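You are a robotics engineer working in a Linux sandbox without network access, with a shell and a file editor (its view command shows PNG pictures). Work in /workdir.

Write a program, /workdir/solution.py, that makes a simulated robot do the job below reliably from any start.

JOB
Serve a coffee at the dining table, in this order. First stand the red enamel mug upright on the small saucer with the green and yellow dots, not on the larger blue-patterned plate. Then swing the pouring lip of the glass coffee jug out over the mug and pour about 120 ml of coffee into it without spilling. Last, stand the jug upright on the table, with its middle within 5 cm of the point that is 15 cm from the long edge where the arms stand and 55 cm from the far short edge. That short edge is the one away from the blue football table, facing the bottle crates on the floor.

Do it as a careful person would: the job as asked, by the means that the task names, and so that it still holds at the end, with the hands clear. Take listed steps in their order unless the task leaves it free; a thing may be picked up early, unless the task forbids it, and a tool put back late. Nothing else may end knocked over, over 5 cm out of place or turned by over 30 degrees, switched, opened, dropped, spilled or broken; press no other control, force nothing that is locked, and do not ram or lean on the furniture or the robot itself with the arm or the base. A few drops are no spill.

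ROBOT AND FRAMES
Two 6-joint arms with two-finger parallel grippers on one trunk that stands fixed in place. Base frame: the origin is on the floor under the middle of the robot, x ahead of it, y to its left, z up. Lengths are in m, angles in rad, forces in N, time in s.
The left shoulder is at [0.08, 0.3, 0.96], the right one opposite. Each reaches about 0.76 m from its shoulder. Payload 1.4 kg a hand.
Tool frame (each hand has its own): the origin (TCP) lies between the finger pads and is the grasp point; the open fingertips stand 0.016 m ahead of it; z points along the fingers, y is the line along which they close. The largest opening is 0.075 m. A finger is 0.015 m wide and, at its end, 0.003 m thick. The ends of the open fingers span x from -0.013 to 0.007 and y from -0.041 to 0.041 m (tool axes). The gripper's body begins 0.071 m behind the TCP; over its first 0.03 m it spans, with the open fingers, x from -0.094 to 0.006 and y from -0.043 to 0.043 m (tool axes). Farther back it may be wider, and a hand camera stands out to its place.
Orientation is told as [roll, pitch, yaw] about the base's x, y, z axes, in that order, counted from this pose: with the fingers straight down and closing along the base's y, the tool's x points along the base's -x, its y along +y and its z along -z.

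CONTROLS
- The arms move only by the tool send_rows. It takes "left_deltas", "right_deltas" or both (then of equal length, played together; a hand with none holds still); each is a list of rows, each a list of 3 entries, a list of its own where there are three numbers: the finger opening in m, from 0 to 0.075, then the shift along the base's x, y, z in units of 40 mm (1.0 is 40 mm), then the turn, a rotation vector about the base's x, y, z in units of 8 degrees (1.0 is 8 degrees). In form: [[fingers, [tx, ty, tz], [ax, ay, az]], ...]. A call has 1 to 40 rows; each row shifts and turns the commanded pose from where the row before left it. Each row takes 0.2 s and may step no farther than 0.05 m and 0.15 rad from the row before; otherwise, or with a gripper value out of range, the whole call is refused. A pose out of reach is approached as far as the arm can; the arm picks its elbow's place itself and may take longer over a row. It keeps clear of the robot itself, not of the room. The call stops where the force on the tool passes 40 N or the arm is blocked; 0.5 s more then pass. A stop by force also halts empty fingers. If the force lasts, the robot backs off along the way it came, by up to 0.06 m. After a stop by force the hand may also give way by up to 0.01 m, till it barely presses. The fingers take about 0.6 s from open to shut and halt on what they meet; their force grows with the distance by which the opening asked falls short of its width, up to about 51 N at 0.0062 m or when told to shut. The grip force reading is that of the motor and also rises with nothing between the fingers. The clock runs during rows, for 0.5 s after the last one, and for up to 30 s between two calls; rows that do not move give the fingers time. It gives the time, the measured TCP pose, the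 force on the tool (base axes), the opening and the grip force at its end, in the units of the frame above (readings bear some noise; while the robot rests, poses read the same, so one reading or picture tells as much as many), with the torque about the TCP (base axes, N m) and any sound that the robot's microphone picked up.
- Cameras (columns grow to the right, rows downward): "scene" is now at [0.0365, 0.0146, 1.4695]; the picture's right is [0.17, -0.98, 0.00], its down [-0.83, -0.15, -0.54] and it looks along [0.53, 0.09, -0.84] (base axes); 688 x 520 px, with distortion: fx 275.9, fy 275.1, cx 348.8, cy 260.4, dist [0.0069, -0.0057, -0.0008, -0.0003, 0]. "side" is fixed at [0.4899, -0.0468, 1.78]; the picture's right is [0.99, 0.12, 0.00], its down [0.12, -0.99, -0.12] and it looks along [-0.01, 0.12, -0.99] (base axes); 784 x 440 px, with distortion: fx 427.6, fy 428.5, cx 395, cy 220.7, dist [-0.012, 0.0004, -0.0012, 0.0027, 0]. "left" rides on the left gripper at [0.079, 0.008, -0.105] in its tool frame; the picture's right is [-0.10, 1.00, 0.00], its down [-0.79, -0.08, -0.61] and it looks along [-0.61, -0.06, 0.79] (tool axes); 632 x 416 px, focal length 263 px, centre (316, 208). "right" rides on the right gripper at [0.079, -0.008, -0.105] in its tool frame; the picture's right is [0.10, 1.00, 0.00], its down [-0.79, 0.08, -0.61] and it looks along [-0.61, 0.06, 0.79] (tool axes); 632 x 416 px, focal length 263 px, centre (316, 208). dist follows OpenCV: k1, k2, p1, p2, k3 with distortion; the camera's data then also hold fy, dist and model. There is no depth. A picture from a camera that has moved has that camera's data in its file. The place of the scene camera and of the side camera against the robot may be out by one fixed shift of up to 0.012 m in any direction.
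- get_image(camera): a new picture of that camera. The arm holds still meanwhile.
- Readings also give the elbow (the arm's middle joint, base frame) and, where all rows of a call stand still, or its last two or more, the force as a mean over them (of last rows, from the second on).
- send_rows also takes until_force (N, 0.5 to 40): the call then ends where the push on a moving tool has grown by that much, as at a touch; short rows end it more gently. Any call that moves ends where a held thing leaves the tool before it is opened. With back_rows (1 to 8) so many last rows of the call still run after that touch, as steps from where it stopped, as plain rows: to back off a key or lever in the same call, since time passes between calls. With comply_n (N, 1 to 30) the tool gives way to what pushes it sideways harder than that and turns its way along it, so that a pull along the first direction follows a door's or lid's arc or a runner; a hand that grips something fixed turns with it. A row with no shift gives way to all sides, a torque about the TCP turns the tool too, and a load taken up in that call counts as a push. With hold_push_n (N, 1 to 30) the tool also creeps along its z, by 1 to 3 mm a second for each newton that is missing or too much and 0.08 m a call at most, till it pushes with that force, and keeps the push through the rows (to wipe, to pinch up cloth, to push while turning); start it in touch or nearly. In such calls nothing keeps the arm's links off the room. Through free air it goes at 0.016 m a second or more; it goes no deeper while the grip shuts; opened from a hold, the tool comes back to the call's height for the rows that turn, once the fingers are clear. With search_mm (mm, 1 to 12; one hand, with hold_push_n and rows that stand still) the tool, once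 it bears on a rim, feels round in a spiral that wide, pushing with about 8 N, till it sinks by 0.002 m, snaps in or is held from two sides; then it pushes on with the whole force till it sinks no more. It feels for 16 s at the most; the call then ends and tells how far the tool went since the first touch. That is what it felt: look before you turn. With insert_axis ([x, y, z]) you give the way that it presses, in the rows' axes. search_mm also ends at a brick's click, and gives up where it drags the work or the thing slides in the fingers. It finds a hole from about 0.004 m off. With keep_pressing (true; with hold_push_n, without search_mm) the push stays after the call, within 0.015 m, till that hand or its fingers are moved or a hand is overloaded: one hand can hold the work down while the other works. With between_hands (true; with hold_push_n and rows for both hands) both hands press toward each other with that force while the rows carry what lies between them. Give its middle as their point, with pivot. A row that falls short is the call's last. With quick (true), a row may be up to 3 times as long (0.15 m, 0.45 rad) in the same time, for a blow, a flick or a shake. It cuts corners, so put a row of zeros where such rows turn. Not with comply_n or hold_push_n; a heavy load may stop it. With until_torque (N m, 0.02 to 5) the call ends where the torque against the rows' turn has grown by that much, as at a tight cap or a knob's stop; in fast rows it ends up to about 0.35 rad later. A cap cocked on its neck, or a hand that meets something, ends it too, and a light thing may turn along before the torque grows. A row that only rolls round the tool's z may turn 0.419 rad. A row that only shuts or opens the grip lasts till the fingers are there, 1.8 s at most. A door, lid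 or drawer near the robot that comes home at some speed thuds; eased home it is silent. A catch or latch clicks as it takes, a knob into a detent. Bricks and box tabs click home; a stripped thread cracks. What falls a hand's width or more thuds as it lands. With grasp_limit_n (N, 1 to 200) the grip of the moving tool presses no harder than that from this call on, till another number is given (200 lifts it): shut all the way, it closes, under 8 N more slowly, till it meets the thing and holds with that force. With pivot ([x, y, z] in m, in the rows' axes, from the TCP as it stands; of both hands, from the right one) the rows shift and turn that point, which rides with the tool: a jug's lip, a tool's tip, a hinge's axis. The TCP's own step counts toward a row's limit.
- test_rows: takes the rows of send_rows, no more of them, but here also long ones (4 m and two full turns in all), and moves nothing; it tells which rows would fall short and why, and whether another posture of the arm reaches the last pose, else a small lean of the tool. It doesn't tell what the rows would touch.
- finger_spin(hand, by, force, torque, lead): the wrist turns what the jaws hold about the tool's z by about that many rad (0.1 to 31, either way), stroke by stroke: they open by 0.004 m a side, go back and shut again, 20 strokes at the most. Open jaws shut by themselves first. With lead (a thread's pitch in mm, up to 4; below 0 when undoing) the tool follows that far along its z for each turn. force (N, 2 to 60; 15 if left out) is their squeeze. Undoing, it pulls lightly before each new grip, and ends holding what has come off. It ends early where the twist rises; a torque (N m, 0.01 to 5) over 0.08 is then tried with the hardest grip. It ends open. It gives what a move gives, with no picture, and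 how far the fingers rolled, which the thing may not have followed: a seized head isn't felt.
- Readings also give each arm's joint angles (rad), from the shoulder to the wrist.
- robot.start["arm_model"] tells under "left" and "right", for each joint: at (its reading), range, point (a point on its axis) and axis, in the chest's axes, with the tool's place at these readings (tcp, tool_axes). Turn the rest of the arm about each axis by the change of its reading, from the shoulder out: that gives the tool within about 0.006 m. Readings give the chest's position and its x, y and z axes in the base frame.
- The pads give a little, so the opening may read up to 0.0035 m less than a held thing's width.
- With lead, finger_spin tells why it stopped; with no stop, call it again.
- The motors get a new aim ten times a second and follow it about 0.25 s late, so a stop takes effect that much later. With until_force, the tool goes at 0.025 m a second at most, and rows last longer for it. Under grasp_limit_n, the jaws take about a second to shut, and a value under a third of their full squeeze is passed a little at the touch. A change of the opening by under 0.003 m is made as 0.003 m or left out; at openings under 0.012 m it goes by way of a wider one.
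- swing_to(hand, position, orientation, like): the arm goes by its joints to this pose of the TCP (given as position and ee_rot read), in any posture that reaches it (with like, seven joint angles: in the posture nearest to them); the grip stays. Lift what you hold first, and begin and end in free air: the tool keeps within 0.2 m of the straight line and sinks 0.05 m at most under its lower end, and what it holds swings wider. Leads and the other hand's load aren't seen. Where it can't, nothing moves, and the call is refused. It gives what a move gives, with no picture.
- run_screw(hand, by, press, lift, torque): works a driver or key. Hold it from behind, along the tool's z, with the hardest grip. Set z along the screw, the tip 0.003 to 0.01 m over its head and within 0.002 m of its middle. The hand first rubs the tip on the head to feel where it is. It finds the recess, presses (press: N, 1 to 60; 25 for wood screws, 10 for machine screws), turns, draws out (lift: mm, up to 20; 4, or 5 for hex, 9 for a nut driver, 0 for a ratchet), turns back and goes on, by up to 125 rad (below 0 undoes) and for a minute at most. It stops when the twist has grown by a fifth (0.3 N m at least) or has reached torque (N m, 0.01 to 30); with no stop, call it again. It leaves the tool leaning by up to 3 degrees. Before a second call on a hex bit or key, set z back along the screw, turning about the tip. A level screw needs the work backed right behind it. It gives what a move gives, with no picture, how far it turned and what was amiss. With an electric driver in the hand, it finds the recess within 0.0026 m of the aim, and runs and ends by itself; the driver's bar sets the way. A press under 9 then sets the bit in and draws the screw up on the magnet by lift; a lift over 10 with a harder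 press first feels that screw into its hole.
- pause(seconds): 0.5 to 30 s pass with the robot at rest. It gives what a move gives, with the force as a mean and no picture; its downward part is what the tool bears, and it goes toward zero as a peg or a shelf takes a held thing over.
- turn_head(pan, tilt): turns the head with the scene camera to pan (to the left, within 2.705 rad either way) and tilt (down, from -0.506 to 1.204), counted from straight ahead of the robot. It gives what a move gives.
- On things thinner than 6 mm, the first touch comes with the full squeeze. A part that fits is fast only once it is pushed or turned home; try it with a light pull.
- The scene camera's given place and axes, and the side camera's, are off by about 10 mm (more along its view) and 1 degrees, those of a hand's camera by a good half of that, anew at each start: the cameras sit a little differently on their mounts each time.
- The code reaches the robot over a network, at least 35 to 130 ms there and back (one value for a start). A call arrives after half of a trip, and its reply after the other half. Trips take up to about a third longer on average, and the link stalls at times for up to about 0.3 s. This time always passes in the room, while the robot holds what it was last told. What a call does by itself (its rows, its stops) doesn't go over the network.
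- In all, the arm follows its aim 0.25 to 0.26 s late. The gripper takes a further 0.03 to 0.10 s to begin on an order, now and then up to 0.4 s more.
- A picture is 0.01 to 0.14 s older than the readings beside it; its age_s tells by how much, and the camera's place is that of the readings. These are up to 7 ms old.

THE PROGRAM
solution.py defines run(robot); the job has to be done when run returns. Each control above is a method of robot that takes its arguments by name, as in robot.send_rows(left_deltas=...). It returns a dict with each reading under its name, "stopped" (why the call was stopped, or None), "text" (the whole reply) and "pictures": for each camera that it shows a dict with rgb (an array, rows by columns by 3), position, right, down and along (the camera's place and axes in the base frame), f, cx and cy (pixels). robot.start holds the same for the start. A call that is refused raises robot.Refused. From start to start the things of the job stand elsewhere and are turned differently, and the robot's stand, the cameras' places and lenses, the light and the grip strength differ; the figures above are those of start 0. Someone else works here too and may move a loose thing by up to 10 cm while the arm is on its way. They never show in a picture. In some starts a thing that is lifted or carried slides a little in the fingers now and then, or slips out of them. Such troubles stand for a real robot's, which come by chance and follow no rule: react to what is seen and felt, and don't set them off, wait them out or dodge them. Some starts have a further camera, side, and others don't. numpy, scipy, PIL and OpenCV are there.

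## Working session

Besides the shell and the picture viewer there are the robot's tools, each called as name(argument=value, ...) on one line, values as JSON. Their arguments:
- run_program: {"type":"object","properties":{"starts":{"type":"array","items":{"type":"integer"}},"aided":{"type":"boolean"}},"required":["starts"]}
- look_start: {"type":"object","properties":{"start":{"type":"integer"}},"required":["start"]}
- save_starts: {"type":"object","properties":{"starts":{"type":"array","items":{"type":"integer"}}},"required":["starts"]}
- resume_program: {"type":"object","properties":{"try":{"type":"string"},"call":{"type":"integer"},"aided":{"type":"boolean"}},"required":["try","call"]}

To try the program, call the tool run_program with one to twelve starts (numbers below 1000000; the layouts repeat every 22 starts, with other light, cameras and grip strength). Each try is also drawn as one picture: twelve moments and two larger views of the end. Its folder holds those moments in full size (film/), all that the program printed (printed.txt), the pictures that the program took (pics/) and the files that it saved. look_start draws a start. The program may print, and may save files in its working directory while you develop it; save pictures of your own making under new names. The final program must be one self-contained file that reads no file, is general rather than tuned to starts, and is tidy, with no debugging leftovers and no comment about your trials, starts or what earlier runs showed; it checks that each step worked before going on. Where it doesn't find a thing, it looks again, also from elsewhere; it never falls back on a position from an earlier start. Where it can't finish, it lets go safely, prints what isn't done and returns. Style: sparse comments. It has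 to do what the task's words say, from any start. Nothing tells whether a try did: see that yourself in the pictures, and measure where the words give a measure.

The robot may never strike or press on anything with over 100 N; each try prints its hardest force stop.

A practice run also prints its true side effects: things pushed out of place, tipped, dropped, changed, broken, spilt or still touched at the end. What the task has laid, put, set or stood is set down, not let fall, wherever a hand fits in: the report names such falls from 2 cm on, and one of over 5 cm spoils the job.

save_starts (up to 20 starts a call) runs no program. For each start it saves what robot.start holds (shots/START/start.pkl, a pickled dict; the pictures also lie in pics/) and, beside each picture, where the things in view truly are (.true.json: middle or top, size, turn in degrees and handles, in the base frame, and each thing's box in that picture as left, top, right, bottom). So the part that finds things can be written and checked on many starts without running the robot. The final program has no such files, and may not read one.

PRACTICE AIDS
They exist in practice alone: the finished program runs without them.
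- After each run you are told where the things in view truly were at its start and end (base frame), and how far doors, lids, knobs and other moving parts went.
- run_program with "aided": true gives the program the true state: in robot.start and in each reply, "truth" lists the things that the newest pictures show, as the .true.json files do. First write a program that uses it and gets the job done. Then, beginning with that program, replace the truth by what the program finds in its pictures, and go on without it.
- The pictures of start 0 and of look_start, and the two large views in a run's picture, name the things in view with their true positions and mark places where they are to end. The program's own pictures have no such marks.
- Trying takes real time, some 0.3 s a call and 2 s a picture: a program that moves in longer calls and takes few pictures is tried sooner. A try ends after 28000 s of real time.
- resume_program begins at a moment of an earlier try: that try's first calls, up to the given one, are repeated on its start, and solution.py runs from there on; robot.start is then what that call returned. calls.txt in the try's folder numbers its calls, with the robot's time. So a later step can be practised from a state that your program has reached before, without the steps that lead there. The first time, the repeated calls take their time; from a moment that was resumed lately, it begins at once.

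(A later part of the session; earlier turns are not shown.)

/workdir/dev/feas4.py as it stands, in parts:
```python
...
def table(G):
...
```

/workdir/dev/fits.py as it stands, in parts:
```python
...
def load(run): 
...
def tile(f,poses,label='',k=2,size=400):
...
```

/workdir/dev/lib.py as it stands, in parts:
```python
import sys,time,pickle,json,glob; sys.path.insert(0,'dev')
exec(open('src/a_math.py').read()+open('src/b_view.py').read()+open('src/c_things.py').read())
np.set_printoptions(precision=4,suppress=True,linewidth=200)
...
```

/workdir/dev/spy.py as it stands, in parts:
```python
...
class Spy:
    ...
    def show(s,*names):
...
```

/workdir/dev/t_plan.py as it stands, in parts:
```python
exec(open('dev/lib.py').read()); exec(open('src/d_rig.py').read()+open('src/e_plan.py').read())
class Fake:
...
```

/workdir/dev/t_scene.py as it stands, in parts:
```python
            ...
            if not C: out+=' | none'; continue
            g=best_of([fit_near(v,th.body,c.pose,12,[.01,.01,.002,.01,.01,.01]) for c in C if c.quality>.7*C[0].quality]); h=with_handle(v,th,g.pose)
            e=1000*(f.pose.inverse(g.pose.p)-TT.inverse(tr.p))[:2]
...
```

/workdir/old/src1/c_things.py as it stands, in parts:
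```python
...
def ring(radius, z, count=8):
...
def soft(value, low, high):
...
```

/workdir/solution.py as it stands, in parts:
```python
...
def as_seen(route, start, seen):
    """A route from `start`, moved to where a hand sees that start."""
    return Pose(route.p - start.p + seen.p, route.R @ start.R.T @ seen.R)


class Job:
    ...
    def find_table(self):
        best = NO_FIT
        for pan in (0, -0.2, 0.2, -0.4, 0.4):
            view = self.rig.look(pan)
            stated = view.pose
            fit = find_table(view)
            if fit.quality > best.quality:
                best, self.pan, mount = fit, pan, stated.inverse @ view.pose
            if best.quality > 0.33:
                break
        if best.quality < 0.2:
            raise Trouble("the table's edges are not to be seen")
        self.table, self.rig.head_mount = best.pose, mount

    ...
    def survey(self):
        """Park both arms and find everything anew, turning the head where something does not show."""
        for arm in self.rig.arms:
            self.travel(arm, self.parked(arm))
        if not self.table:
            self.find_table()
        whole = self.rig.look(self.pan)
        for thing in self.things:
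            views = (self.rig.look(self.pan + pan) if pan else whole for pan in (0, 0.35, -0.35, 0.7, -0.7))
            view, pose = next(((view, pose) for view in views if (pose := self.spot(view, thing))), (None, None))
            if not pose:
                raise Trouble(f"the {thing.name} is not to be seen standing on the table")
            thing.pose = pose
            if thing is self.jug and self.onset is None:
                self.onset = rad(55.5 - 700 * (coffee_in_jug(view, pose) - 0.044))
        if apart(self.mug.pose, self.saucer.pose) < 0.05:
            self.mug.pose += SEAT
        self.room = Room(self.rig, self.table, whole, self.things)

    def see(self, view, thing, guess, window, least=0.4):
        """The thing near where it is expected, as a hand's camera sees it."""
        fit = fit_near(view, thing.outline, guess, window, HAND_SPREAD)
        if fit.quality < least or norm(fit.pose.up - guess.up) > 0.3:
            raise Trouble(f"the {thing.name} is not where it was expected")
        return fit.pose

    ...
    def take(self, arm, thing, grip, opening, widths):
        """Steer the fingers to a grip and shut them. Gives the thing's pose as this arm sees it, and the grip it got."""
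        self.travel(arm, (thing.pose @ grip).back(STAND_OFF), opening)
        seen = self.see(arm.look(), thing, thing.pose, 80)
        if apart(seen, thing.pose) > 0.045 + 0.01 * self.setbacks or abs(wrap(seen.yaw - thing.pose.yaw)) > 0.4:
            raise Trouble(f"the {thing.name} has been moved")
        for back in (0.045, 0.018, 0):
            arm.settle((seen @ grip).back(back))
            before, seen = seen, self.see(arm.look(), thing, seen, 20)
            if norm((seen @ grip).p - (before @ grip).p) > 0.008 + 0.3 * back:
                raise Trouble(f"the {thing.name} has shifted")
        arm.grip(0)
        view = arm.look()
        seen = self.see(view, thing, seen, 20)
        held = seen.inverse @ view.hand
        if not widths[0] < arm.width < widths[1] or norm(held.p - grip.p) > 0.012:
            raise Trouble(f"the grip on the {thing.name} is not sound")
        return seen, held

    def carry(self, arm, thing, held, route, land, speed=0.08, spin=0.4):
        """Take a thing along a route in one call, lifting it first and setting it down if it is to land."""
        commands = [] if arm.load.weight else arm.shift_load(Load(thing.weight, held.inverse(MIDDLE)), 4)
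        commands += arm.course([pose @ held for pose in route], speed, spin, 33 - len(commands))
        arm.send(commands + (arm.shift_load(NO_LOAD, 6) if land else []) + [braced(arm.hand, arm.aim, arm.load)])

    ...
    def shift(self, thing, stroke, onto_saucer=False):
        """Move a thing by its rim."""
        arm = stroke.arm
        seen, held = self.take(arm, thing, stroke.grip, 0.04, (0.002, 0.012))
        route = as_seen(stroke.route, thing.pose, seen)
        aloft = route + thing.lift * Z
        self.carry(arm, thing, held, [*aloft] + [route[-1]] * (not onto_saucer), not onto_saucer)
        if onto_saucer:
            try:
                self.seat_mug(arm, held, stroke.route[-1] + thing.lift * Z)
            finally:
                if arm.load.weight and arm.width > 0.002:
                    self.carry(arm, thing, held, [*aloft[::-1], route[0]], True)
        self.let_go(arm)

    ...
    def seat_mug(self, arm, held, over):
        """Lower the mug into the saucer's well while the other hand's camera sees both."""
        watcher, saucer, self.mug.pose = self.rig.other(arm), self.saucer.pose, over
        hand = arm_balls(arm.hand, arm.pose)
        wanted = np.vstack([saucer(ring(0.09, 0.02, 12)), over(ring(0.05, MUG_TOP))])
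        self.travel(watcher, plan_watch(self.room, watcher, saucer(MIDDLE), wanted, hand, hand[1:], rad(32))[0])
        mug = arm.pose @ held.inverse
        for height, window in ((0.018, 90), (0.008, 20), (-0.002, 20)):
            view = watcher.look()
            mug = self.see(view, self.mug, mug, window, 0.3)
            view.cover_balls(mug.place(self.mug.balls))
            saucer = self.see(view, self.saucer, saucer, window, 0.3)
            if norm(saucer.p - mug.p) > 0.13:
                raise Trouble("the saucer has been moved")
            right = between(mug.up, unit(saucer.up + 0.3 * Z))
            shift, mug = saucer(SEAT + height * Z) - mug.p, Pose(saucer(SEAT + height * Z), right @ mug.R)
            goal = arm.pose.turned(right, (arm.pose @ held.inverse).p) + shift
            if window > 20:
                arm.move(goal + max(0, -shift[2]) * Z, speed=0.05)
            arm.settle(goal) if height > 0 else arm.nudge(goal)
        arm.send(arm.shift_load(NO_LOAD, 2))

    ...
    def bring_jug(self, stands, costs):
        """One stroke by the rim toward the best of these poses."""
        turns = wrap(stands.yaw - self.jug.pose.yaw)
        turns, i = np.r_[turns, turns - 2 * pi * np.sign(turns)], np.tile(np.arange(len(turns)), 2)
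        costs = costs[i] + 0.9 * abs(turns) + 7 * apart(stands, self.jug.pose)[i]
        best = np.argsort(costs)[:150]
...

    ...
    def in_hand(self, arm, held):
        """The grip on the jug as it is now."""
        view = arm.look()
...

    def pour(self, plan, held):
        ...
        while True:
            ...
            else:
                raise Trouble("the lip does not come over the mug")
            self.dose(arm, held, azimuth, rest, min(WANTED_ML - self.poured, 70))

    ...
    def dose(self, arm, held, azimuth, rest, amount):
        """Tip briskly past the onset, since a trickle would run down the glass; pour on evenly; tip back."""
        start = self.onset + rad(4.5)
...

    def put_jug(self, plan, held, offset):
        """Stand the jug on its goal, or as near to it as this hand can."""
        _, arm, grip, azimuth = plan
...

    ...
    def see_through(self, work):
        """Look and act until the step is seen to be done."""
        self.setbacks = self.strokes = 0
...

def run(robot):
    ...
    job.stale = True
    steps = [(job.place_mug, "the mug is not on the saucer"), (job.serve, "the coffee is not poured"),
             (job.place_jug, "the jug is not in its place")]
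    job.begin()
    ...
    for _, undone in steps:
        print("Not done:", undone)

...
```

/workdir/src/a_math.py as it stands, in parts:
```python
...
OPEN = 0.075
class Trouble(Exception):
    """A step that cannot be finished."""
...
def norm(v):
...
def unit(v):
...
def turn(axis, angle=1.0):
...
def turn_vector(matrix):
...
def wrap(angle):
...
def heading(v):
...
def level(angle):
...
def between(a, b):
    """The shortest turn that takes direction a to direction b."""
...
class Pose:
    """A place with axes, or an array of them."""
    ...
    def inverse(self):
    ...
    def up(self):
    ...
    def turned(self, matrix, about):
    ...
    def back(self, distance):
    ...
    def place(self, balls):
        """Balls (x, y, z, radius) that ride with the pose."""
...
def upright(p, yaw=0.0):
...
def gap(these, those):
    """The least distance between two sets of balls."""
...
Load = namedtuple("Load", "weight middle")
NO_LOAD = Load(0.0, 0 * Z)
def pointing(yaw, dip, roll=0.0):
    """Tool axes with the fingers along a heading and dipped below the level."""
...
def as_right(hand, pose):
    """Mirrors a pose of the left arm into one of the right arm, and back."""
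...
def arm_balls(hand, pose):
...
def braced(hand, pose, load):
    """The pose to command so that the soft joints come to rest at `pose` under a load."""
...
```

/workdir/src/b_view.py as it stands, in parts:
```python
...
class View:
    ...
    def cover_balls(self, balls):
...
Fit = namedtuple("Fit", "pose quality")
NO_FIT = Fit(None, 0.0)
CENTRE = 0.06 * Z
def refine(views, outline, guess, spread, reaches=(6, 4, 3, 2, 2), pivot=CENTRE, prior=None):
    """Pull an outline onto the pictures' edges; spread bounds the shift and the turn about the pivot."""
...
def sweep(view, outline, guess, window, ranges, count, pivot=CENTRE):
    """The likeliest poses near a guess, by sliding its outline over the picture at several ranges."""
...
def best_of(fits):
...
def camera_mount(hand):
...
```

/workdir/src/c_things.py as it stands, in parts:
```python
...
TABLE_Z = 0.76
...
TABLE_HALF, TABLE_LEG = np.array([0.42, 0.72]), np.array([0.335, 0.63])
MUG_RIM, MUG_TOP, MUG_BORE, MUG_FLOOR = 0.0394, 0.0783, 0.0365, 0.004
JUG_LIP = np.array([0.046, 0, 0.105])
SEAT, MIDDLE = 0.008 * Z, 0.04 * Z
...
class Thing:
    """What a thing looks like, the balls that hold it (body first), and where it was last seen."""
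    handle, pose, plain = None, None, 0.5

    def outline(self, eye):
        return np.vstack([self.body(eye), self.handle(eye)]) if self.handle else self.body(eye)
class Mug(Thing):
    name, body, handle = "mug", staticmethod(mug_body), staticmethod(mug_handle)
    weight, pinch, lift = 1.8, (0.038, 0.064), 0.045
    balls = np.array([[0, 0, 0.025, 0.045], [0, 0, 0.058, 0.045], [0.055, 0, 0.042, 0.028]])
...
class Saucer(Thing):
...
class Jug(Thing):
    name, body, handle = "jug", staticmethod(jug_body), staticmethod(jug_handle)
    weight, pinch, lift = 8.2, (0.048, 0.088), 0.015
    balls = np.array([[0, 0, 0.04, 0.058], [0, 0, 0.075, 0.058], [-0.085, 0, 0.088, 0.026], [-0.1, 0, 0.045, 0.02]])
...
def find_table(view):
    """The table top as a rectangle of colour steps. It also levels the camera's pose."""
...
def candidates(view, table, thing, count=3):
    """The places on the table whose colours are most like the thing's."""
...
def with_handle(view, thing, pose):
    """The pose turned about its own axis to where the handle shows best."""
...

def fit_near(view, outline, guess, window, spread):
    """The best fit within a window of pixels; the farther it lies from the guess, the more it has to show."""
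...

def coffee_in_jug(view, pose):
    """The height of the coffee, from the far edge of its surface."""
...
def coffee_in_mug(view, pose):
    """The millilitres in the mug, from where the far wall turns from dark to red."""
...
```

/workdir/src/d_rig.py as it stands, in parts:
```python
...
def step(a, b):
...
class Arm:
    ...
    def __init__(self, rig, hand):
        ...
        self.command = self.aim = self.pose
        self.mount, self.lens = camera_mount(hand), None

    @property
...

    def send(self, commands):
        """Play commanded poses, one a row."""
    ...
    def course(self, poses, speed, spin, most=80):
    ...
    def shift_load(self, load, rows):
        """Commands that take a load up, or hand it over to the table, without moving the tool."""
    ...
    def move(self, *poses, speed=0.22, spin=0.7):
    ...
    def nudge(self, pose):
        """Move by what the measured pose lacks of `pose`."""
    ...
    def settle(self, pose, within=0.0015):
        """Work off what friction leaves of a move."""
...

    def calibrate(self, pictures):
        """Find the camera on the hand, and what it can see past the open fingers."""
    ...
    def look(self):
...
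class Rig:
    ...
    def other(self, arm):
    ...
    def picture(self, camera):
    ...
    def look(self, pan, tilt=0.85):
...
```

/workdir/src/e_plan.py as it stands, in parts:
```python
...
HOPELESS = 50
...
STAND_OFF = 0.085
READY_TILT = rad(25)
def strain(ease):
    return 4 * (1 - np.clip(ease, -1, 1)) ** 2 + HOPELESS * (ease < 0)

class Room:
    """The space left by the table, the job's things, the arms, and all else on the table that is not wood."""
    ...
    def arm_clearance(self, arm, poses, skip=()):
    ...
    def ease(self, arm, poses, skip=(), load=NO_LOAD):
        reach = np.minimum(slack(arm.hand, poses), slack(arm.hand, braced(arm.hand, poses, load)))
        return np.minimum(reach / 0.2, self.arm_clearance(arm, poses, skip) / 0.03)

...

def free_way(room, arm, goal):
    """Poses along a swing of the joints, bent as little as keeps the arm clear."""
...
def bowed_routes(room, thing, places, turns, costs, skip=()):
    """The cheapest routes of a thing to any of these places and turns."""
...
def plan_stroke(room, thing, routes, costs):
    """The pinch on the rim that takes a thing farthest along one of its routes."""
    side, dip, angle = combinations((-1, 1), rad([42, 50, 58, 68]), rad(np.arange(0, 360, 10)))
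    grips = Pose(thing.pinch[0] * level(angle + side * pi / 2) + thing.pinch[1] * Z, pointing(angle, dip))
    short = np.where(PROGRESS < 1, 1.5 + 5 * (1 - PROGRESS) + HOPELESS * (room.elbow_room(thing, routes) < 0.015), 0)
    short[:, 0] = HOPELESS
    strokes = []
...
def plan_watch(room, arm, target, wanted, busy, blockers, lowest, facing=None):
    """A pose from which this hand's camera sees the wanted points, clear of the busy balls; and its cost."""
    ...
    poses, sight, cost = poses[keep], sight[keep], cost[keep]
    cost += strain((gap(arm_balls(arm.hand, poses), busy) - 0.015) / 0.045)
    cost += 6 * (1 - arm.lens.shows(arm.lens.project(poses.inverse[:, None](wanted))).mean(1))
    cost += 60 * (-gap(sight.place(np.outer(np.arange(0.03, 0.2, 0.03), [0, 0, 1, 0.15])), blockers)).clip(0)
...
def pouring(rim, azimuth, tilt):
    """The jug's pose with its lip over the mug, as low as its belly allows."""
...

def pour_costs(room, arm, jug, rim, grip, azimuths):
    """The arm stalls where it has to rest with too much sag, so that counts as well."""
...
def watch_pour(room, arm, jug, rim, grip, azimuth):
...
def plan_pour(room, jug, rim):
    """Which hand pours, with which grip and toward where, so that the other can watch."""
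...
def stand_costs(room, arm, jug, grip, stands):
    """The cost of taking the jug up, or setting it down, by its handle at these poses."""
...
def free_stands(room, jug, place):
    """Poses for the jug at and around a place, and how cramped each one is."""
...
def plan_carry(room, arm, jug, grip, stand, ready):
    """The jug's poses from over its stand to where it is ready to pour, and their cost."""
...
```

```bash
cd /workdir && python3 - <<'E'
def sub(p,*pairs):
    s=open(p).read()
    for a,b in pairs:
        assert s.count(a)==1,(p,a,s.count(a)); s=s.replace(a,b)
    open(p,'w').write(s)
p='src/c_things.py'; s=open(p).read()
a=s.index('def fit_near'); b=s.index('def coffee_in_jug')
s=s[:a]+'''# How far to search in pixels, the shift and turn to expect, and how often to shake a poor fit loose.
Search = namedtuple("Search", "window spread shakes")
FROM_ABOVE = Search(12, np.array([0.02, 0.02, 0.003, 0.02, 0.02, 0.02]), 0)
FIRST_LOOK = Search(90, np.array([0.03, 0.03, 0.03, 0.06, 0.06, 0.12]), 30)
NEXT_LOOK = Search(22, np.array([0.006, 0.006, 0.006, 0.04, 0.04, 0.04]), 20)


def fit_near(view, outline, guess, search):
    """The best fit near a guess; the farther from it a fit lies, the more it has to show."""
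    def judged(start):
        fit = refine([view], outline, start, search.spread, prior=Pose(start.p, guess.R))
        if not fit.pose:
            return fit
        change = np.r_[fit.pose(CENTRE) - guess(CENTRE), turn_vector(fit.pose.R @ guess.R.T)] / search.spread
        return Fit(fit.pose, fit.quality - min(0.015 * change @ change, 0.12))

    starts = sweep(view, outline, guess, search.window, np.arange(-3, 4) * search.window / 4000, 5)
    best, dice = best_of(map(judged, [guess, *starts])), np.random.default_rng(0)
    for _ in range(search.shakes):
        if best.pose and best.quality < 0.58:
            centre, (shift, twist) = best.pose(CENTRE), dice.normal(size=(2, 3))
            shaken = best.pose.turned(turn(twist * search.spread[3:]), centre) + 0.002 * shift
            best = best_of([best, judged(shaken + 0.04 * dice.normal() * (centre - view.pose.p))])
    return best


'''+s[b:]
open(p,'w').write(s)
sub(p,("weight, pinch, lift = 1.8, (0.038, 0.064), 0.045","weight, lift, pinch, lean = 1.8, 0.045, (0.038, 0.064), rad(-2)"),
 ("weight, pinch, lift = 8.2, (0.048, 0.088), 0.015","weight, lift, pinch, lean = 8.2, 0.015, (0.048, 0.088), rad(13)"),
 ('''    """What a thing looks like, the balls that hold it (body first), and where it was last seen."""''',
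  '''    """What a thing looks like, the balls that hold it (body first), and where it was last seen.

    Its wall is pinched at the radius and height `pinch`, where it leans inward by `lean`.
    """'''))
sub('src/d_rig.py',("        self.mount, self.lens = camera_mount(hand), None\n","        self.mount, self.lens, self.failures = camera_mount(hand), None, []\n"),
("    def send(self, commands):",'''    def trust(self, poses):
        """Less than 1 where the fingers would point as they did when something went wrong."""
        return np.prod([1 - 0.5 * soft(norm(poses.up - way), 0.5, 0.1) for way in self.failures], 0)

    def send(self, commands):'''))
sub('src/e_plan.py',("return 4 * (1 - np.clip(ease, -1, 1)) ** 2 + HOPELESS * (ease < 0)","return 9 * (1 - np.clip(ease, -1, 1)) ** 3 + HOPELESS * (ease < 0)"),
("        return np.minimum(reach / 0.2, self.arm_clearance(arm, poses, skip) / 0.03)","        return np.minimum(reach / 0.2, self.arm_clearance(arm, poses, skip) / 0.03).clip(max=1) * arm.trust(poses)"),
("""    grips = Pose(thing.pinch[0] * level(angle + side * pi / 2) + thing.pinch[1] * Z, pointing(angle, dip))
""","""    grips = Pose(thing.pinch[0] * level(angle + side * pi / 2) + thing.pinch[1] * Z,
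                 turn(level(angle), side * thing.lean) @ pointing(angle, dip))
"""),
("    cost += strain((gap(arm_balls(arm.hand, poses), busy) - 0.015) / 0.045)\n","    cost += strain((gap(arm_balls(arm.hand, poses), busy) - 0.03) / 0.07) + strain(arm.trust(poses))\n"),
('''def free_way(room''','''def backed_off(grip, distance):
    """On the way to a grip: a handle is met from behind, a rim more from above."""
    hover = min(0.58 * distance, 0.026, STAND_OFF - distance) * (grip.up[2] < -0.5)
    return grip.back(distance - 0.6 * hover) + hover * Z


def free_way(room'''))
E
cat > src/f_job.py <<'E'

# ---------------------------------------------------------------- the job

WANTED_ML = 120
ML_PER_RAD = 690
JUG_GOAL = np.r_[np.array([0.15, 0.55]) - TABLE_HALF, 0]
JUG_MIDDLE = -0.014 * X


def on_table(pose):
    return upright([*pose.p[:2], TABLE_Z], pose.yaw)


def apart(a, b):
    return norm((a.p - b.p)[..., :2])


def as_seen(route, start, seen):
    """A route from `start`, moved to where a hand sees that start."""
    return Pose(route.p - start.p + seen.p, route.R @ start.R.T @ seen.R)


def parked(arm):
    return as_right(arm.hand, Pose([0.21, -0.47, 0.97], pointing(-0.85, rad(84))))


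def see(view, thing, outline, guess, search):
    """The thing near where it is expected, as a hand's camera sees it."""
    fit = fit_near(view, outline, guess, search)
    if fit.quality < (0.36 if search is FIRST_LOOK else 0.3) or norm(fit.pose.up - guess.up) > 0.35:
        raise Trouble(f"the {thing.name} is not where it was expected")
    return fit.pose


class Job:
    def __init__(self, robot):
        self.rig = Rig(robot)
        self.things = self.mug, self.saucer, self.jug = Mug(), Saucer(), Jug()
        self.table = self.room = self.pan = self.onset = None
        self.poured, self.served, self.surveyed = 0.0, False, False
        self.setbacks = self.strokes = 0

    # ------------------------------------------------------------ looking

    def begin(self):
        """Clear the view, and find each hand's camera on the way."""
        for arm in self.rig.arms:
            if not arm.lens:
                pictures = [self.rig.robot.start["pictures"][arm.hand]]
                arm.move(arm.aim + 0.08 * Z)
                pictures.append(self.rig.picture(arm.hand))
                arm.move(parked(arm))
                arm.calibrate([*pictures, self.rig.picture(arm.hand)])
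        best = NO_FIT
        for pan in (0, -0.2, 0.2, -0.4, 0.4):
            view = self.rig.look(pan)
            stated = view.pose
            fit = find_table(view)
            if fit.quality > best.quality:
                best, self.pan, mount = fit, pan, stated.inverse @ view.pose
            if best.quality > 0.33:
                break
        if best.quality < 0.2:
            raise Trouble("the table's edges are not to be seen")
        self.table, self.rig.head_mount = best.pose, mount

    def spot(self, view, thing):
        """The thing in a view of the whole table, or None."""
        guesses = [fit.pose for fit in candidates(view, self.table, thing)]
        guesses += filter(None, [thing.pose, thing is self.saucer and self.mug.pose])
        fit = best_of([fit_near(view, thing.body, on_table(guess), FROM_ABOVE) for guess in guesses])
        return on_table(with_handle(view, thing, fit.pose)) if fit.quality > thing.plain else None

    def survey(self):
        """Park both arms and find everything anew, turning the head where something does not show."""
        if not self.table:
            self.begin()
        for arm in self.rig.arms:
            self.travel(arm, parked(arm))
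        whole = self.rig.look(self.pan)
        for thing in self.things:
            for pan in (0, 0.35, -0.35, 0.7, -0.7):
                view = self.rig.look(self.pan + pan) if pan else whole
                pose = self.spot(view, thing)
                if pose:
                    break
            else:
                raise Trouble(f"the {thing.name} is not to be seen standing on the table")
            thing.pose = pose
            if thing is self.jug and self.onset is None:
                self.onset = rad(55.5 - 700 * (coffee_in_jug(view, pose) - 0.044))
        if apart(self.mug.pose, self.saucer.pose) < 0.05:
            self.mug.pose += SEAT
        self.room = Room(self.rig, self.table, whole, self.things)

    # ------------------------------------------------------------ moving and gripping

    def travel(self, arm, goal, opening=OPEN):
        arm.opening = opening
        if norm(goal.p - arm.aim.p) > 0.001:
            arm.move(*(free_way(self.room, arm, goal) if self.room else [goal]))

    def take(self, arm, thing, grip, opening, widths):
        """Steer the fingers to a grip and shut them. Gives the thing's pose as this arm sees it, and the grip got."""
        self.travel(arm, (thing.pose @ grip).back(STAND_OFF), opening)
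        seen = see(arm.look(), thing, thing.outline, thing.pose, FIRST_LOOK)
        if apart(seen, thing.pose) > 0.045 + 0.01 * self.setbacks or abs(wrap(seen.yaw - thing.pose.yaw)) > 0.4:
            raise Trouble(f"the {thing.name} has been moved")
        for distance in (0.045, 0.018, 0):
            arm.settle(backed_off(seen @ grip, distance))
            before, seen = seen, see(arm.look(), thing, thing.outline, seen, NEXT_LOOK)
            if norm((seen @ grip).p - (before @ grip).p) > 0.008 + 0.3 * distance:
                raise Trouble(f"the {thing.name} has shifted")
        arm.grip(0)
        view = arm.look()
        seen = see(view, thing, thing.outline, seen, NEXT_LOOK)
        held = seen.inverse @ view.hand
        if not widths[0] < arm.width < widths[1] or norm(held.p - grip.p) > 0.012:
            raise Trouble(f"the grip on the {thing.name} is not sound")
        return seen, held

    def carry(self, arm, thing, held, route, land):
        """Take a thing along a route in one call, lifting it first and setting it down if it is to land."""
        commands = [] if arm.load.weight else arm.shift_load(Load(thing.weight, held.inverse(MIDDLE)), 4)
        commands += arm.course([pose @ held for pose in route], 0.08, 0.4, 33 - len(commands))
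        arm.send(commands + (arm.shift_load(NO_LOAD, 6) if land else []) + [braced(arm.hand, arm.aim, arm.load)])

    def let_go(self, arm):
        arm.load = NO_LOAD
        if not arm.opening:
            arm.grip(0.036)
        if arm.opening < OPEN:
            arm.move(backed_off(arm.aim, 0.05), arm.aim.back(STAND_OFF), speed=0.1)
            arm.opening = OPEN

    def shift(self, thing, stroke, onto_saucer=False):
        """Move a thing by its rim."""
        arm = stroke.arm
        seen, held = self.take(arm, thing, stroke.grip, 0.04, (0.002, 0.012))
        route = as_seen(stroke.route, thing.pose, seen)
        aloft = route + thing.lift * Z
        self.carry(arm, thing, held, [*aloft] + [route[-1]] * (not onto_saucer), not onto_saucer)
        if onto_saucer:
            try:
                self.seat_mug(arm, held, stroke.route[-1] + thing.lift * Z)
            finally:
                if arm.load.weight and arm.width > 0.002:
                    self.carry(arm, thing, held, [*aloft[::-1], route[0]], True)
        self.let_go(arm)

    # ------------------------------------------------------------ the mug

    def seat_mug(self, arm, held, over):
        """Lower the mug into the saucer's well while the other hand's camera sees both."""
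        watcher, saucer, self.mug.pose = self.rig.other(arm), self.saucer.pose, over
        hand = arm_balls(arm.hand, arm.pose)
        wanted = np.vstack([saucer(ring(0.09, 0.02, 12)), over(ring(0.05, MUG_TOP))])
        self.travel(watcher, plan_watch(self.room, watcher, saucer(MIDDLE), wanted, hand, hand[1:], rad(32))[0])
        link, search = Pose(), FIRST_LOOK
        for attempt in range(5):
            view, felt = watcher.look(), arm.pose @ held.inverse
            mug = see(view, self.mug, self.mug.body, link @ felt, search)
            view.cover_balls(mug.place(self.mug.balls))
            saucer = see(view, self.saucer, self.saucer.body, saucer, search)
            link, search = mug @ felt.inverse, NEXT_LOOK
            shift = saucer(SEAT) - mug.p
            if norm(shift[:2]) > 0.12:
                raise Trouble("the saucer has been moved")
            goal = arm.pose.turned(between(mug.up, unit(saucer.up + 0.3 * Z)), felt.p) + shift
            if norm(shift[:2]) < 0.003 + 0.002 * attempt and shift[2] > -0.016:
                arm.nudge(goal + -0.002 * Z)
                arm.send(arm.shift_load(NO_LOAD, 2))
                return
            if norm(shift[:2]) > 0.012:
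                arm.nudge(goal + max(0.025, -shift[2]) * Z)
            arm.settle(goal + 0.009 * Z)
        raise Trouble("the mug does not come over the saucer")

    def place_mug(self):
        mug, saucer = self.mug, self.saucer
        if apart(mug.pose, saucer.pose) < 0.018:
            return True
        turns = rad(np.arange(-105, 106, 15))
        crosswise = cos(mug.pose.yaw + turns - self.table.yaw - pi / 2) ** 2
        routes = bowed_routes(self.room, mug, saucer.pose(SEAT), turns, 0.3 * abs(turns) + crosswise, [saucer])
        stroke = plan_stroke(self.room, mug, *routes)
        if not stroke.whole:
            stroke.route.p[:, 2] = TABLE_Z
        self.shift(mug, stroke, stroke.whole)
        return False

    # ------------------------------------------------------------ the coffee

    def bring_jug(self, stands, costs):
        """One stroke by the rim toward the best of these poses."""
        turns = wrap(stands.yaw - self.jug.pose.yaw)
        turns, i = np.r_[turns, turns - 2 * pi * np.sign(turns)], np.tile(np.arange(len(turns)), 2)
        costs = costs[i] + 0.9 * abs(turns) + 7 * apart(stands, self.jug.pose)[i]
        best = np.argsort(costs)[:150]
        routes = bowed_routes(self.room, self.jug, stands.p[i[best]], turns[best], costs[best])
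        self.shift(self.jug, plan_stroke(self.room, self.jug, *routes))

    def serve(self):
        if self.served:
            return True
        if not self.place_mug():
            return False
        room, jug, rim = self.room, self.jug, self.mug.pose(MUG_TOP * Z)
        _, arm, grip, azimuth = plan = plan_pour(room, jug, rim)
        ready = pouring(rim, azimuth, READY_TILT)
        route, cost = plan_carry(room, arm, jug, grip, jug.pose, ready)
        if cost + stand_costs(room, arm, jug, grip, jug.pose) > 4 + 2 * self.strokes:
            stands, costs = free_stands(room, jug, jug.pose.p)
            self.strokes += 1
            costs += 2 * stand_costs(room, arm, jug, grip, stands) + 0.7 * abs(wrap(stands.yaw - azimuth))
            self.bring_jug(stands, costs)
            return False
        seen, held = self.take(arm, jug, grip, 0.036, (0.012, 0.0195))
        stand, offset = jug.pose, seen.p - jug.pose.p
        try:
            self.carry(arm, jug, held, as_seen(route, stand, seen), False)
            jug.pose = ready
            self.pour(plan, held)
        finally:
            if arm.width > 0.005:
                self.put_jug(plan, held, offset)
        return False

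    def in_hand(self, arm, held):
        """The grip on the jug as it is now."""
        view = arm.look()
        fit = fit_near(view, self.jug.outline, view.hand @ held.inverse, NEXT_LOOK)
        return fit.pose.inverse @ view.hand if fit.quality > 0.35 else held

    def pour(self, plan, held):
        """Pour in doses; between them the other hand's camera reads the mug and steers the lip."""
        _, arm, grip, azimuth = plan
        watcher, mug = self.rig.other(arm), self.mug.pose
        self.travel(watcher, watch_pour(self.room, arm, self.jug, mug(MUG_TOP * Z), grip, azimuth)[0])
        held, tilt = self.in_hand(arm, held), READY_TILT
        link, search, attempt = Pose(), FIRST_LOOK, 0
        while attempt < 7 and self.onset < rad(80):
            view, felt = watcher.look(), arm.pose @ held.inverse
            mug = see(view, self.mug, self.mug.body, mug, search)
            self.poured = coffee_in_mug(view, mug)
            if self.poured > WANTED_ML - 9:
                self.served = True
                return
            view.pose = view.pose.turned(between(mug.up, Z), mug.p)
            jug = see(view, self.jug, self.jug.body, link @ felt, search)
            link, search = jug @ felt.inverse, NEXT_LOOK
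            rest = self.onset - rad(12)
            miss = pouring(mug.p + MUG_TOP * Z, azimuth, rest)(JUG_LIP) - lowest_of_rim(jug)
            if tilt == rest and norm(miss) < 0.005 + 0.001 * attempt:
                self.dose(arm, held, azimuth, rest, min(WANTED_ML - self.poured, 70))
                attempt = 0
            else:
                aim = arm.aim.turned(turn(level(azimuth + pi / 2), rest - tilt), (arm.aim @ held.inverse)(JUG_LIP))
                arm.move(aim + miss * (1 if attempt == 0 else 0.75), speed=0.05, spin=0.2)
                tilt, attempt = rest, attempt + 1
        raise Trouble("the lip does not come over the mug" if attempt else "no more coffee comes")

    def dose(self, arm, held, azimuth, rest, amount):
        """Tip briskly past the onset, since a trickle would run down the glass; pour on evenly; tip back."""
        start = self.onset + rad(4.5)
        peak = start + amount / ML_PER_RAD
        rows = np.cumsum([0, 3, 1 + int(amount / 8), 3, 2])
        tilts = np.interp(np.arange(rows[-1]) + 1, rows, [rest, start, peak, rest, rest])
        lip = (arm.aim @ held.inverse)(JUG_LIP)
        drop = pouring(lip, azimuth, tilts)(JUG_LIP) - pouring(lip, azimuth, rest)(JUG_LIP)
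        arm.send(braced(arm.hand, arm.aim.turned(turn(level(azimuth + pi / 2), tilts - rest), lip) + drop, arm.load))
        self.onset += amount / ML_PER_RAD

    def put_jug(self, plan, held, offset):
        """Stand the jug on its goal, or as near to it as this hand can."""
        _, arm, grip, azimuth = plan
        room, jug, watcher = self.room, self.jug, self.rig.other(arm)
        held = self.in_hand(arm, held)
        arm.move(arm.aim + 0.02 * Z, (jug.pose + offset) @ held, speed=0.06, spin=0.3)
        self.travel(watcher, parked(watcher))
        goal = self.table(JUG_GOAL)
        stands, costs = free_stands(room, jug, goal)
        off, stands = norm(stands.p - goal), stands @ Pose(-JUG_MIDDLE)
        costs += stand_costs(room, arm, jug, held, stands) + 0.5 * abs(wrap(stands.yaw - azimuth))
        costs += 3 * (off > 0.001) + 10 * off
        best = np.argsort(costs)[:8]
        routes, extra = zip(*(plan_carry(room, arm, jug, held, stands[i], jug.pose) for i in best))
        i = np.argmin(costs[best] + extra)
        jug.pose = stands[best[i]]
        arm.load = arm.load._replace(weight=arm.load.weight - 0.0098 * self.poured)
        self.carry(arm, jug, held, [*(routes[i] + offset)[::-1], jug.pose + offset + 0.008 * Z, jug.pose + offset], True)
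        self.let_go(arm)

    def place_jug(self):
        if not self.place_mug():
            return False
        goal = self.table(JUG_GOAL)
        if norm(self.jug.pose(JUG_MIDDLE) - goal) < 0.018:
            return True
        yaws = self.jug.pose.yaw + rad(np.arange(-60, 61, 10))
        self.bring_jug(upright(goal, yaws) @ Pose(-JUG_MIDDLE), 0 * yaws)
        return False

    # ------------------------------------------------------------ the whole

    def recover(self):
        self.setbacks += 1
        for arm in self.rig.arms:
            arm.failures.append(arm.aim.up)
            try:
                self.let_go(arm)
            except Trouble as trouble:
                print(trouble)

    def see_through(self, work):
        """Look and act until the step is seen to be done."""
        self.setbacks = self.strokes = 0
        for _ in range(14):
            try:
                if not self.surveyed:
                    self.survey()
                self.surveyed = False
                self.surveyed = work()
            except Trouble as trouble:
                print(trouble)
                self.recover()
            if self.surveyed or self.setbacks > 6:
                break
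        return self.surveyed


def run(robot):
    job = Job(robot)
    steps = [(job.place_mug, "the mug is not on the saucer"), (job.serve, "the coffee is not poured"),
             (job.place_jug, "the jug is not in its place")]
    while steps and job.see_through(steps[0][0]):
        steps.pop(0)
    for _, undone in steps:
        print("Not done:", undone)
E
python3 - <<'E'
p='/workdir/src/e_plan.py'; s=open(p).read()
s=s.replace('''def pour_costs(''','''def lowest_of_rim(jug):
    return jug(JUG_LIP * Z) + JUG_LIP[0] * unit(jug.up[2] * jug.up - Z)


def pour_costs(''')
open(p,'w').write(s)
E
cat > dev/hook.py <<'E'

import pickle as _pk, time as _time, traceback as _tb, sys as _sys, builtins as _bi
np.set_printoptions(precision=3,suppress=True,linewidth=200)
class Spy:
    def __init__(s,robot):
        s._r=robot; s.start=robot.start; s.Refused=robot.Refused; s.log=[('start',dict(robot.start))]; s.T={}; s.t=0; s._note(robot.start)
    def _note(s,r):
        s.t=r.get('time',s.t)
        for t in r.get('truth',[]) or []: s.T[t['name']]=t
    def __getattr__(s,n):
        f=getattr(s._r,n)
        def g(**k):
            r=f(**k); d=dict(r); d['args']=k; s.log.append(('pic' if n=='get_image' else n,d)); s._note(r)
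            odd=[(key[:5],str(r[key])[:110]) for key in r if ('reach' in key or 'sound' in key or key=='stopped') and r[key]]
            if odd: _p('!!',odd)
            return r
        return g
_S=None; _L=[]; _POUR=[]
def _p(*a): _L.append(' '.join(map(str,('[%d %.0fs]'%(len(_S.log)-1,_S.t),*a))))
def print(*a): _p('>>>',*a); _bi.print('[%d]'%(len(_S.log)-1),*a)
def _D(x): return int(round(np.degrees(x)))
def _PS(p): return '(%.3f %.3f %.3f y%d t%d)'%(*p.p,_D(p.yaw),_D(p.tilt))
def _mm(v): return np.round(np.asarray(v)*1000).astype(int)
def _wrap(cls,name,after=None,before=None):
    f=getattr(cls,name) if cls else globals()[name]
    def g(*a,**k):
        if before: before(*a,**k)
        r=f(*a,**k)
        if after: after(r,*a,**k)
        return r
    setattr(cls,name,g) if cls else globals().__setitem__(name,g)
_Q=[0]; _SEEN={}; _J=[None]
_wrap(None,'fit_near',lambda r,*a,**k:_Q.__setitem__(0,r.quality))
_wrap(None,'fit_mount',lambda r,h,p:_p('mount',h,'q%.2f'%r.quality))
_wrap(None,'find_table',lambda r,v:_p('table',_PS(r.pose),'q%.2f'%r.quality))
_wrap(Job,'survey',lambda r,j:(_J.__setitem__(0,j),_p('survey',*[t.name+_PS(t.pose) for t in j.things],'goal',j.table(JUG_GOAL)[:2],'onset %.1f'%np.degrees(j.onset))))
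def _true(n):
    t=_S.T[n]
    if n=='coffee jug': return Pose(t['centre'],turn(Z,rad(t['yaw']+90))@turn(Y,rad(t['tilt'])))@Pose([0.0275,0,-0.0525])
    return upright([*t['centre'][:2],t['foot_top_z'][0]],rad(t['yaw']))@Pose([-0.0185*(n=='enamel mug'),0,0])
_see=see
def see(v,t,o,g,w):
    try: r=_see(v,t,o,g,w)
    except Trouble: _p('  see FAIL',t.name,'q%.2f'%_Q[0]); raise
    _SEEN[t.name]=r
    if t.name=='jug' and o is jug_body:
        x='true %s tilt %s'%(_mm(_true('coffee jug')(JUG_LIP)-_true('enamel mug')(MUG_TOP*Z)),_S.T['coffee jug']['tilt']) if 'coffee jug' in _S.T else ''
        _p('  lip q%.2f'%_Q[0],_mm(lowest_of_rim(r)-_SEEN['mug'].p-MUG_TOP*Z),'tilt %.1f'%np.degrees(r.tilt),'guess %.1f'%np.degrees(g.tilt),x)
    else: _p('  see',t.name,'q%.2f'%_Q[0],_mm(r.p-g.p),'y%d'%_D(wrap(r.yaw-g.yaw)),'t%.1f'%np.degrees(r.tilt),*([_mm(_SEEN['mug'].p-r(SEAT))] if t.name=='saucer' else []))
    return r
_wrap(Job,'take',lambda r,j,a,t,g,*x:_p('took',t.name,a.hand,'w',a.width,'off',_mm(r[1].p-g.p),np.round(np.degrees(turn_vector(r[1].R@g.R.T)))))
_wrap(Job,'shift',None,lambda j,t,s,*x:_p('shift',t.name,s.arm.hand,'cost %.1f'%s.cost,'dip',_D(np.arcsin(-s.grip.up[2])),'head',_D(heading((t.pose@s.grip).up)),'->',_PS(s.route[-1]),s.whole))
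_wrap(Job,'carry',lambda r,j,a,*x,**k:_p('carried',a.hand,'w',a.width,'err',_mm(a.pose.p-a.aim.p),np.round(np.degrees(step(a.aim,a.pose)[1])),'gap',_mm(norm(a.pose.p-a.command.p)),'F',j.rig.state[a.hand+'_contact_force']))
_wrap(Job,'in_hand',lambda r,j,a,h:_p('in hand q%.2f w'%_Q[0],a.width,_mm(r.p-h.p),np.round(np.degrees(turn_vector(r.R@h.R.T)))))
_wrap(None,'plan_pour',lambda r,*a:_p('plan',r.arm.hand,'cost %.1f'%r.cost,'az',_D(r.azimuth),'dip',_D(np.arcsin(-r.grip.up[2]))))
_wrap(None,'coffee_in_mug',lambda r,*a:_p('  ml %.1f'%r))
def _dose(j,a,h,az,rest,amount):
    _POUR.append(round(j.poured))
    _p('dose',np.round(amount),'had %.1f'%j.poured,'onset %.1f'%np.degrees(j.onset),'rest %.1f'%np.degrees(rest),'felt %.1f'%np.degrees((a.pose@h.inverse).tilt),'seen %.1f'%np.degrees(_SEEN['jug'].tilt),'true',_S.T.get('coffee jug',{}).get('tilt'),'w',a.width,'gap',_mm(norm(a.pose.p-a.command.p)))
_wrap(Job,'dose',None,_dose)
_run=run
def run(robot):
    global _S
    _S=Spy(robot); t0=_time.process_time()
    try: _run(_S)
    except Exception: _tb.print_exc(file=_sys.stdout)
    finally:
        _pk.dump(_S.log,open('log.pkl','wb')); print('END cpu %.0f'%(_time.process_time()-t0),'ml',_POUR,_J[0] and round(_J[0].poured)); open('trace.txt','w').write('\n'.join(_L)+'\n')
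E
sed -i 's/fit_near(v,th.body,c.pose,12,\[.01,.01,.002,.01,.01,.01\])/fit_near(v,th.body,c.pose,FROM_ABOVE)/' dev/t_scene.py; (python3 dev/t_scene.py 1 > /tmp/o1 2>&1 & python3 dev/t_job.py > /tmp/o2 2>&1; wait); cat /tmp/o1 /tmp/o2
```

```text
10 0.7s q0.44 yaw -0.7  | 1.00/0.54 q0.71 rel   0  -8 abs 15 y  -1 | 0.83/0.61 q0.48 rel -10 -12 abs 13 | 0.66/0.33 q0.76 rel  -5 -10 abs 15 y  -2
11 0.7s q0.37 yaw -0.1  | 1.00/0.48 q0.75 rel   0 -16 abs  8 y  -0 | 0.96/0.61 q0.58 rel  -4 -12 abs  6 | 0.66/0.58 q0.78 rel   2 -11 abs  3 y   1
13 0.6s q0.43 yaw  0.4  | 1.00/0.41 q0.72 rel  11   4 abs  7 y  -1 | 1.04/0.61 q0.55 rel   5   1 abs 11 | 0.73      q0.78 rel   9  -0 abs  7 y  -0
17 0.6s q0.44 yaw  1.0  | 1.00/0.55 q0.76 rel   0   3 abs 15 y  -3 | 1.03/0.62 q0.66 rel   1   7 abs 19 | 0.70/0.44 q0.61 rel   4   7 abs 25 y   2
19 0.6s q0.39 yaw  0.1  | 1.00/0.48 q0.75 rel   0   1 abs  8 y  -2 | 0.91/0.61 q0.63 rel  -0   7 abs 13 | 0.61/0.42 q0.78 rel   1   4 abs 11 y   0
 2 0.6s q0.44 yaw -0.8  | 1.00/0.59 q0.69 rel  -4   0 abs  8 y   3 | 0.99/0.63 q0.51 rel  -3  -0 abs  4 | 0.60/0.41 q0.83 rel  -4   1 abs  1 y  -1
20 0.6s q0.43 yaw -0.4  | 0.99/0.51 q0.72 rel   2  -0 abs 27 y   1 | 1.05/0.65 q0.51 rel   1   0 abs 25 | 0.62/0.44 q0.76 rel   1   0 abs 23 y  -2
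 3 0.7s q0.42 yaw -0.7  | 1.00/0.56 q0.73 rel  -3  -5 abs 14 y   1 | 1.12/0.62 q0.57 rel  -3  -8 abs 10 | 0.72/0.39 q0.74 rel  -6  -8 abs 10 y  -2
 4 0.7s q0.50 yaw  0.0  | 0.99/0.45 q0.76 rel   3  -4 abs 16 y   2 | 1.02/0.63 q0.51 rel  -3  -6 abs 13 | 0.69/0.44 q0.79 rel  -0  -4 abs 15 y   1
 5 0.7s q0.42 yaw  0.7  | 1.00/0.37 q0.71 rel  17  -3 abs  8 y   1 | 1.00/0.63 q0.55 rel  14  -2 abs  8 | 0.74/0.39 q0.80 rel  13  -4 abs  7 y  -1
 6 0.7s q0.45 yaw -0.1  | 1.00/0.53 q0.69 rel   3   0 abs 10 y   2 | 0.86/0.61 q0.49 rel  -8  -3 abs  2 | 0.65/0.35 q0.78 rel  -3  -2 abs  3 y   1
 9 0.7s q0.49 yaw -0.2  | 1.00/0.43 q0.73 rel   0   1 abs 24 y   0 | 0.98/0.62 q0.52 rel  -3  -0 abs 20 | 0.72/0.43 q0.79 rel  -4   0 abs 18 y   2
 0 0.7s q0.43 yaw  0.3  | 1.00/0.42 q0.68 rel   2   2 abs 12 y  -0 | 0.94/0.61 q0.53 rel   0   4 abs 11 | 0.72/0.63 q0.80 rel  -1   2 abs 12 y  -1
Traceback (most recent call last):
  File "/workdir/dev/t_job.py", line 7, in <module>
    rig,room,things,v=setup(r); job=Job(Fake(rig.state)); job.rig=rig; job.room=room; job.table=room.table; job.things=job.mug,job.saucer,job.jug=things; job.strokes=0
                      ~~~~~^^^
  File "<string>", line 9, in setup
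TypeError: fit_near() takes 4 positional arguments but 5 were given
```

```bash
cd /workdir && grep -n fit_near dev/t_plan.py; sed -i -E 's/,12,(\[[^]]*\]|SCENE_SPREAD)\)/,FROM_ABOVE)/' dev/t_plan.py; python3 dev/t_job.py 2>&1 | cut -c1-130; ./mk dev/hook.py
```

```text
9:        C=candidates(v,table,th); g=best_of([fit_near(v,th.body,c.pose,12,[.01,.01,.002,.01,.01,.01]) for c in C if c.quality>.7*C[0].quality])
== 10 mug (0.63 0.31 -30) sau (0.54 0.09 0) jug (0.56 -0.19 162)
  shift mug left cost 0.2 dip 50 head -28 -> (0.54 0.09 -15) True 0.8s
  shift jug right cost 1.3 dip 48 head -13 -> (0.56 -0.19 110) True 1.1s
  carry right from (0.56 -0.19 110) 0.05 to (0.51 0.00 72) slack 0.35 0.1s
  pour right cost 1.9 az 72 dip 7 watch 1.0 at 127 el 47 d 0.35
  carry right from (0.51 0.00 72) 0.14 to (0.63 -0.28 90) slack 0.34 0.4s
== 11 mug (0.47 0.28 -18) sau (0.43 0.09 0) jug (0.61 -0.19 -129)
  shift mug left cost 0.3 dip 50 head -16 -> (0.43 0.09 42) True 0.9s
  shift jug right cost 4.2 dip 41 head 82 -> (0.57 -0.11 110) True 0.8s
  carry right from (0.57 -0.11 110) 0.05 to (0.42 -0.01 84) slack 0.37 0.2s
  pour right cost 0.5 az 84 dip 14 watch 0.8 at 100 el 47 d 0.30
  carry right from (0.42 -0.01 84) 0.14 to (0.67 -0.12 80) slack 0.52 0.4s
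== 13 mug (0.51 0.32 126) sau (0.52 -0.01 0) jug (0.51 -0.31 120)
  shift mug left cost 0.3 dip 50 head -62 -> (0.52 -0.01 171) True 0.9s
  shift jug right cost 0.9 dip 48 head -65 -> (0.54 -0.31 90) True 1.2s
  carry right from (0.54 -0.31 90) 0.05 to (0.49 -0.10 72) slack 0.33 0.4s
  pour right cost 0.9 az 72 dip 14 watch 1.1 at 116 el 47 d 0.41
  carry right from (0.49 -0.10 72) 0.14 to (0.57 -0.36 70) slack 0.32 0.7s
== 17 mug (0.62 0.18 -135) sau (0.54 -0.02 0) jug (0.50 -0.27 -165)
  shift mug left cost 0.2 dip 50 head 3 -> (0.54 -0.02 -165) True 0.9s
  shift jug right cost 2.5 dip 48 head 30 -> (0.56 -0.31 100) True 1.1s
  carry right from (0.56 -0.31 100) 0.05 to (0.50 -0.10 60) slack 0.30 0.4s
  pour right cost 1.3 az 60 dip 7 watch 1.4 at 116 el 47 d 0.41
  carry right from (0.50 -0.10 60) 0.14 to (0.60 -0.35 90) slack 0.34 0.7s
== 19 mug (0.59 0.17 -99) sau (0.46 -0.15 0) jug (0.58 -0.43 87)
  shift mug left cost 0.4 dip 50 head 39 -> (0.46 -0.15 -174) True 0.8s
  carry right from (0.58 -0.43 87) 0.05 to (0.41 -0.22 54) slack 0.17 0.4s
  pour right cost 1.0 az 54 dip 7 watch 1.1 at 82 el 47 d 0.41
  carry right from (0.41 -0.22 54) 0.14 to (0.54 -0.50 80) slack 0.21 0.7s
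== 2 mug (0.54 0.26 -174) sau (0.58 -0.09 0) jug (0.69 -0.27 0)
  shift mug left cost 0.1 dip 42 head -16 -> (0.58 -0.09 -174) True 0.8s
  shift jug right cost 0.9 dip 41 head 1 -> (0.69 -0.27 30) True 1.2s
  carry right from (0.69 -0.27 30) 0.05 to (0.52 -0.16 54) slack 0.44 0.5s
  pour right cost 1.7 az 54 dip 7 watch 1.8 at 83 el 47 d 0.41
  carry right from (0.52 -0.16 54) 0.14 to (0.60 -0.31 20) slack 0.32 0.7s
== 20 mug (0.52 -0.02 0) sau (0.50 -0.18 0) jug (0.48 -0.49 -99)
  shift mug right cost 0.0 dip 50 head 2 -> (0.50 -0.18 0) True 0.8s
  shift jug right cost 2.5 dip 48 head -104 -> (0.51 -0.53 -10) True 1.4s
  carry right from (0.51 -0.53 -10) 0.05 to (0.44 -0.25 48) slack 0.31 0.7s
  pour right cost 1.6 az 48 dip 7 watch 1.8 at 73 el 47 d 0.41
  carry right from (0.44 -0.25 48) 0.14 to (0.54 -0.37 90) slack 0.28 0.9s
== 3 mug (0.68 0.27 141) sau (0.55 -0.03 0) jug (0.51 -0.27 -63)
  shift mug left cost 0.2 dip 50 head -37 -> (0.55 -0.03 156) True 0.8s
  shift jug right cost 1.9 dip 48 head -58 -> (0.51 -0.27 20) True 1.2s
  carry right from (0.51 -0.27 20) 0.05 to (0.51 -0.12 66) slack 0.43 0.5s
  pour right cost 1.5 az 66 dip 14 watch 1.8 at 86 el 47 d 0.41
  carry right from (0.51 -0.12 66) 0.14 to (0.59 -0.29 80) slack 0.37 0.7s
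== 4 mug (0.63 0.45 -60) sau (0.53 0.20 0) jug (0.66 -0.08 168)
  shift mug left cost 0.3 dip 58 head 27 -> (0.53 0.20 -15) True 0.8s
  shift jug right cost 2.8 dip 41 head -23 -> (0.63 -0.12 -120) True 1.5s
  carry left from (0.63 -0.12 -120) 0.05 to (0.48 0.28 -54) slack 0.36 0.8s
  pour left cost 4.6 az -54 dip 14 watch 2.4 at -83 el 47 d 0.41
  carry left from (0.48 0.28 -54) 0.14 to (0.59 -0.16 -60) slack 0.29 1.0s
== 5 mug (0.52 0.32 -48) sau (0.55 0.12 0) jug (0.60 -0.14 144)
  shift mug left cost 0.3 dip 50 head -36 -> (0.55 0.12 -3) True 0.8s
  shift jug right cost 4.1 dip 41 head -47 -> (0.54 -0.14 -80) True 1.3s
  carry left from (0.54 -0.14 -80) 0.05 to (0.51 0.20 -60) slack 0.48 0.6s
  pour left cost 4.0 az -60 dip 14 watch 1.8 at -80 el 47 d 0.41
  carry left from (0.51 0.20 -60) 0.14 to (0.62 -0.22 -90) slack 0.21 0.8s
== 6 mug (0.61 0.31 24) sau (0.52 0.09 0) jug (0.54 -0.20 -123)
  shift mug left cost 0.1 dip 50 head 26 -> (0.52 0.09 9) True 0.8s
  shift jug right cost 2.5 dip 48 head 52 -> (0.54 -0.20 110) True 0.8s
  carry right from (0.54 -0.20 110) 0.05 to (0.49 -0.00 72) slack 0.32 0.1s
  pour right cost 1.3 az 72 dip 7 watch 1.0 at 125 el 47 d 0.35
  carry right from (0.49 -0.00 72) 0.14 to (0.60 -0.26 20) slack 0.42 0.4s
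== 9 mug (0.59 0.40 51) sau (0.58 0.11 0) jug (0.67 -0.13 138)
  shift mug left cost 0.3 dip 50 head 53 -> (0.58 0.11 6) True 0.8s
  shift jug right cost 3.3 dip 41 head -23 -> (0.58 -0.21 -130) True 1.4s
  carry left from (0.58 -0.21 -130) 0.05 to (0.54 0.19 -60) slack 0.22 0.6s
  pour left cost 4.7 az -60 dip 14 watch 2.0 at -82 el 47 d 0.41
  carry left from (0.54 0.19 -60) 0.14 to (0.66 -0.13 -70) slack 0.28 0.9s
== 0 mug (0.48 0.27 -42) sau (0.52 0.03 0) jug (0.70 -0.16 33)
  shift mug left cost 0.5 dip 58 head -55 -> (0.52 0.03 33) True 0.8s
  carry right from (0.70 -0.16 33) 0.05 to (0.49 -0.06 72) slack 0.53 0.1s
  pour right cost 0.8 az 72 dip 14 watch 1.1 at 109 el 47 d 0.41
  carry right from (0.49 -0.06 72) 0.14 to (0.76 -0.13 70) slack 0.48 0.3s
```

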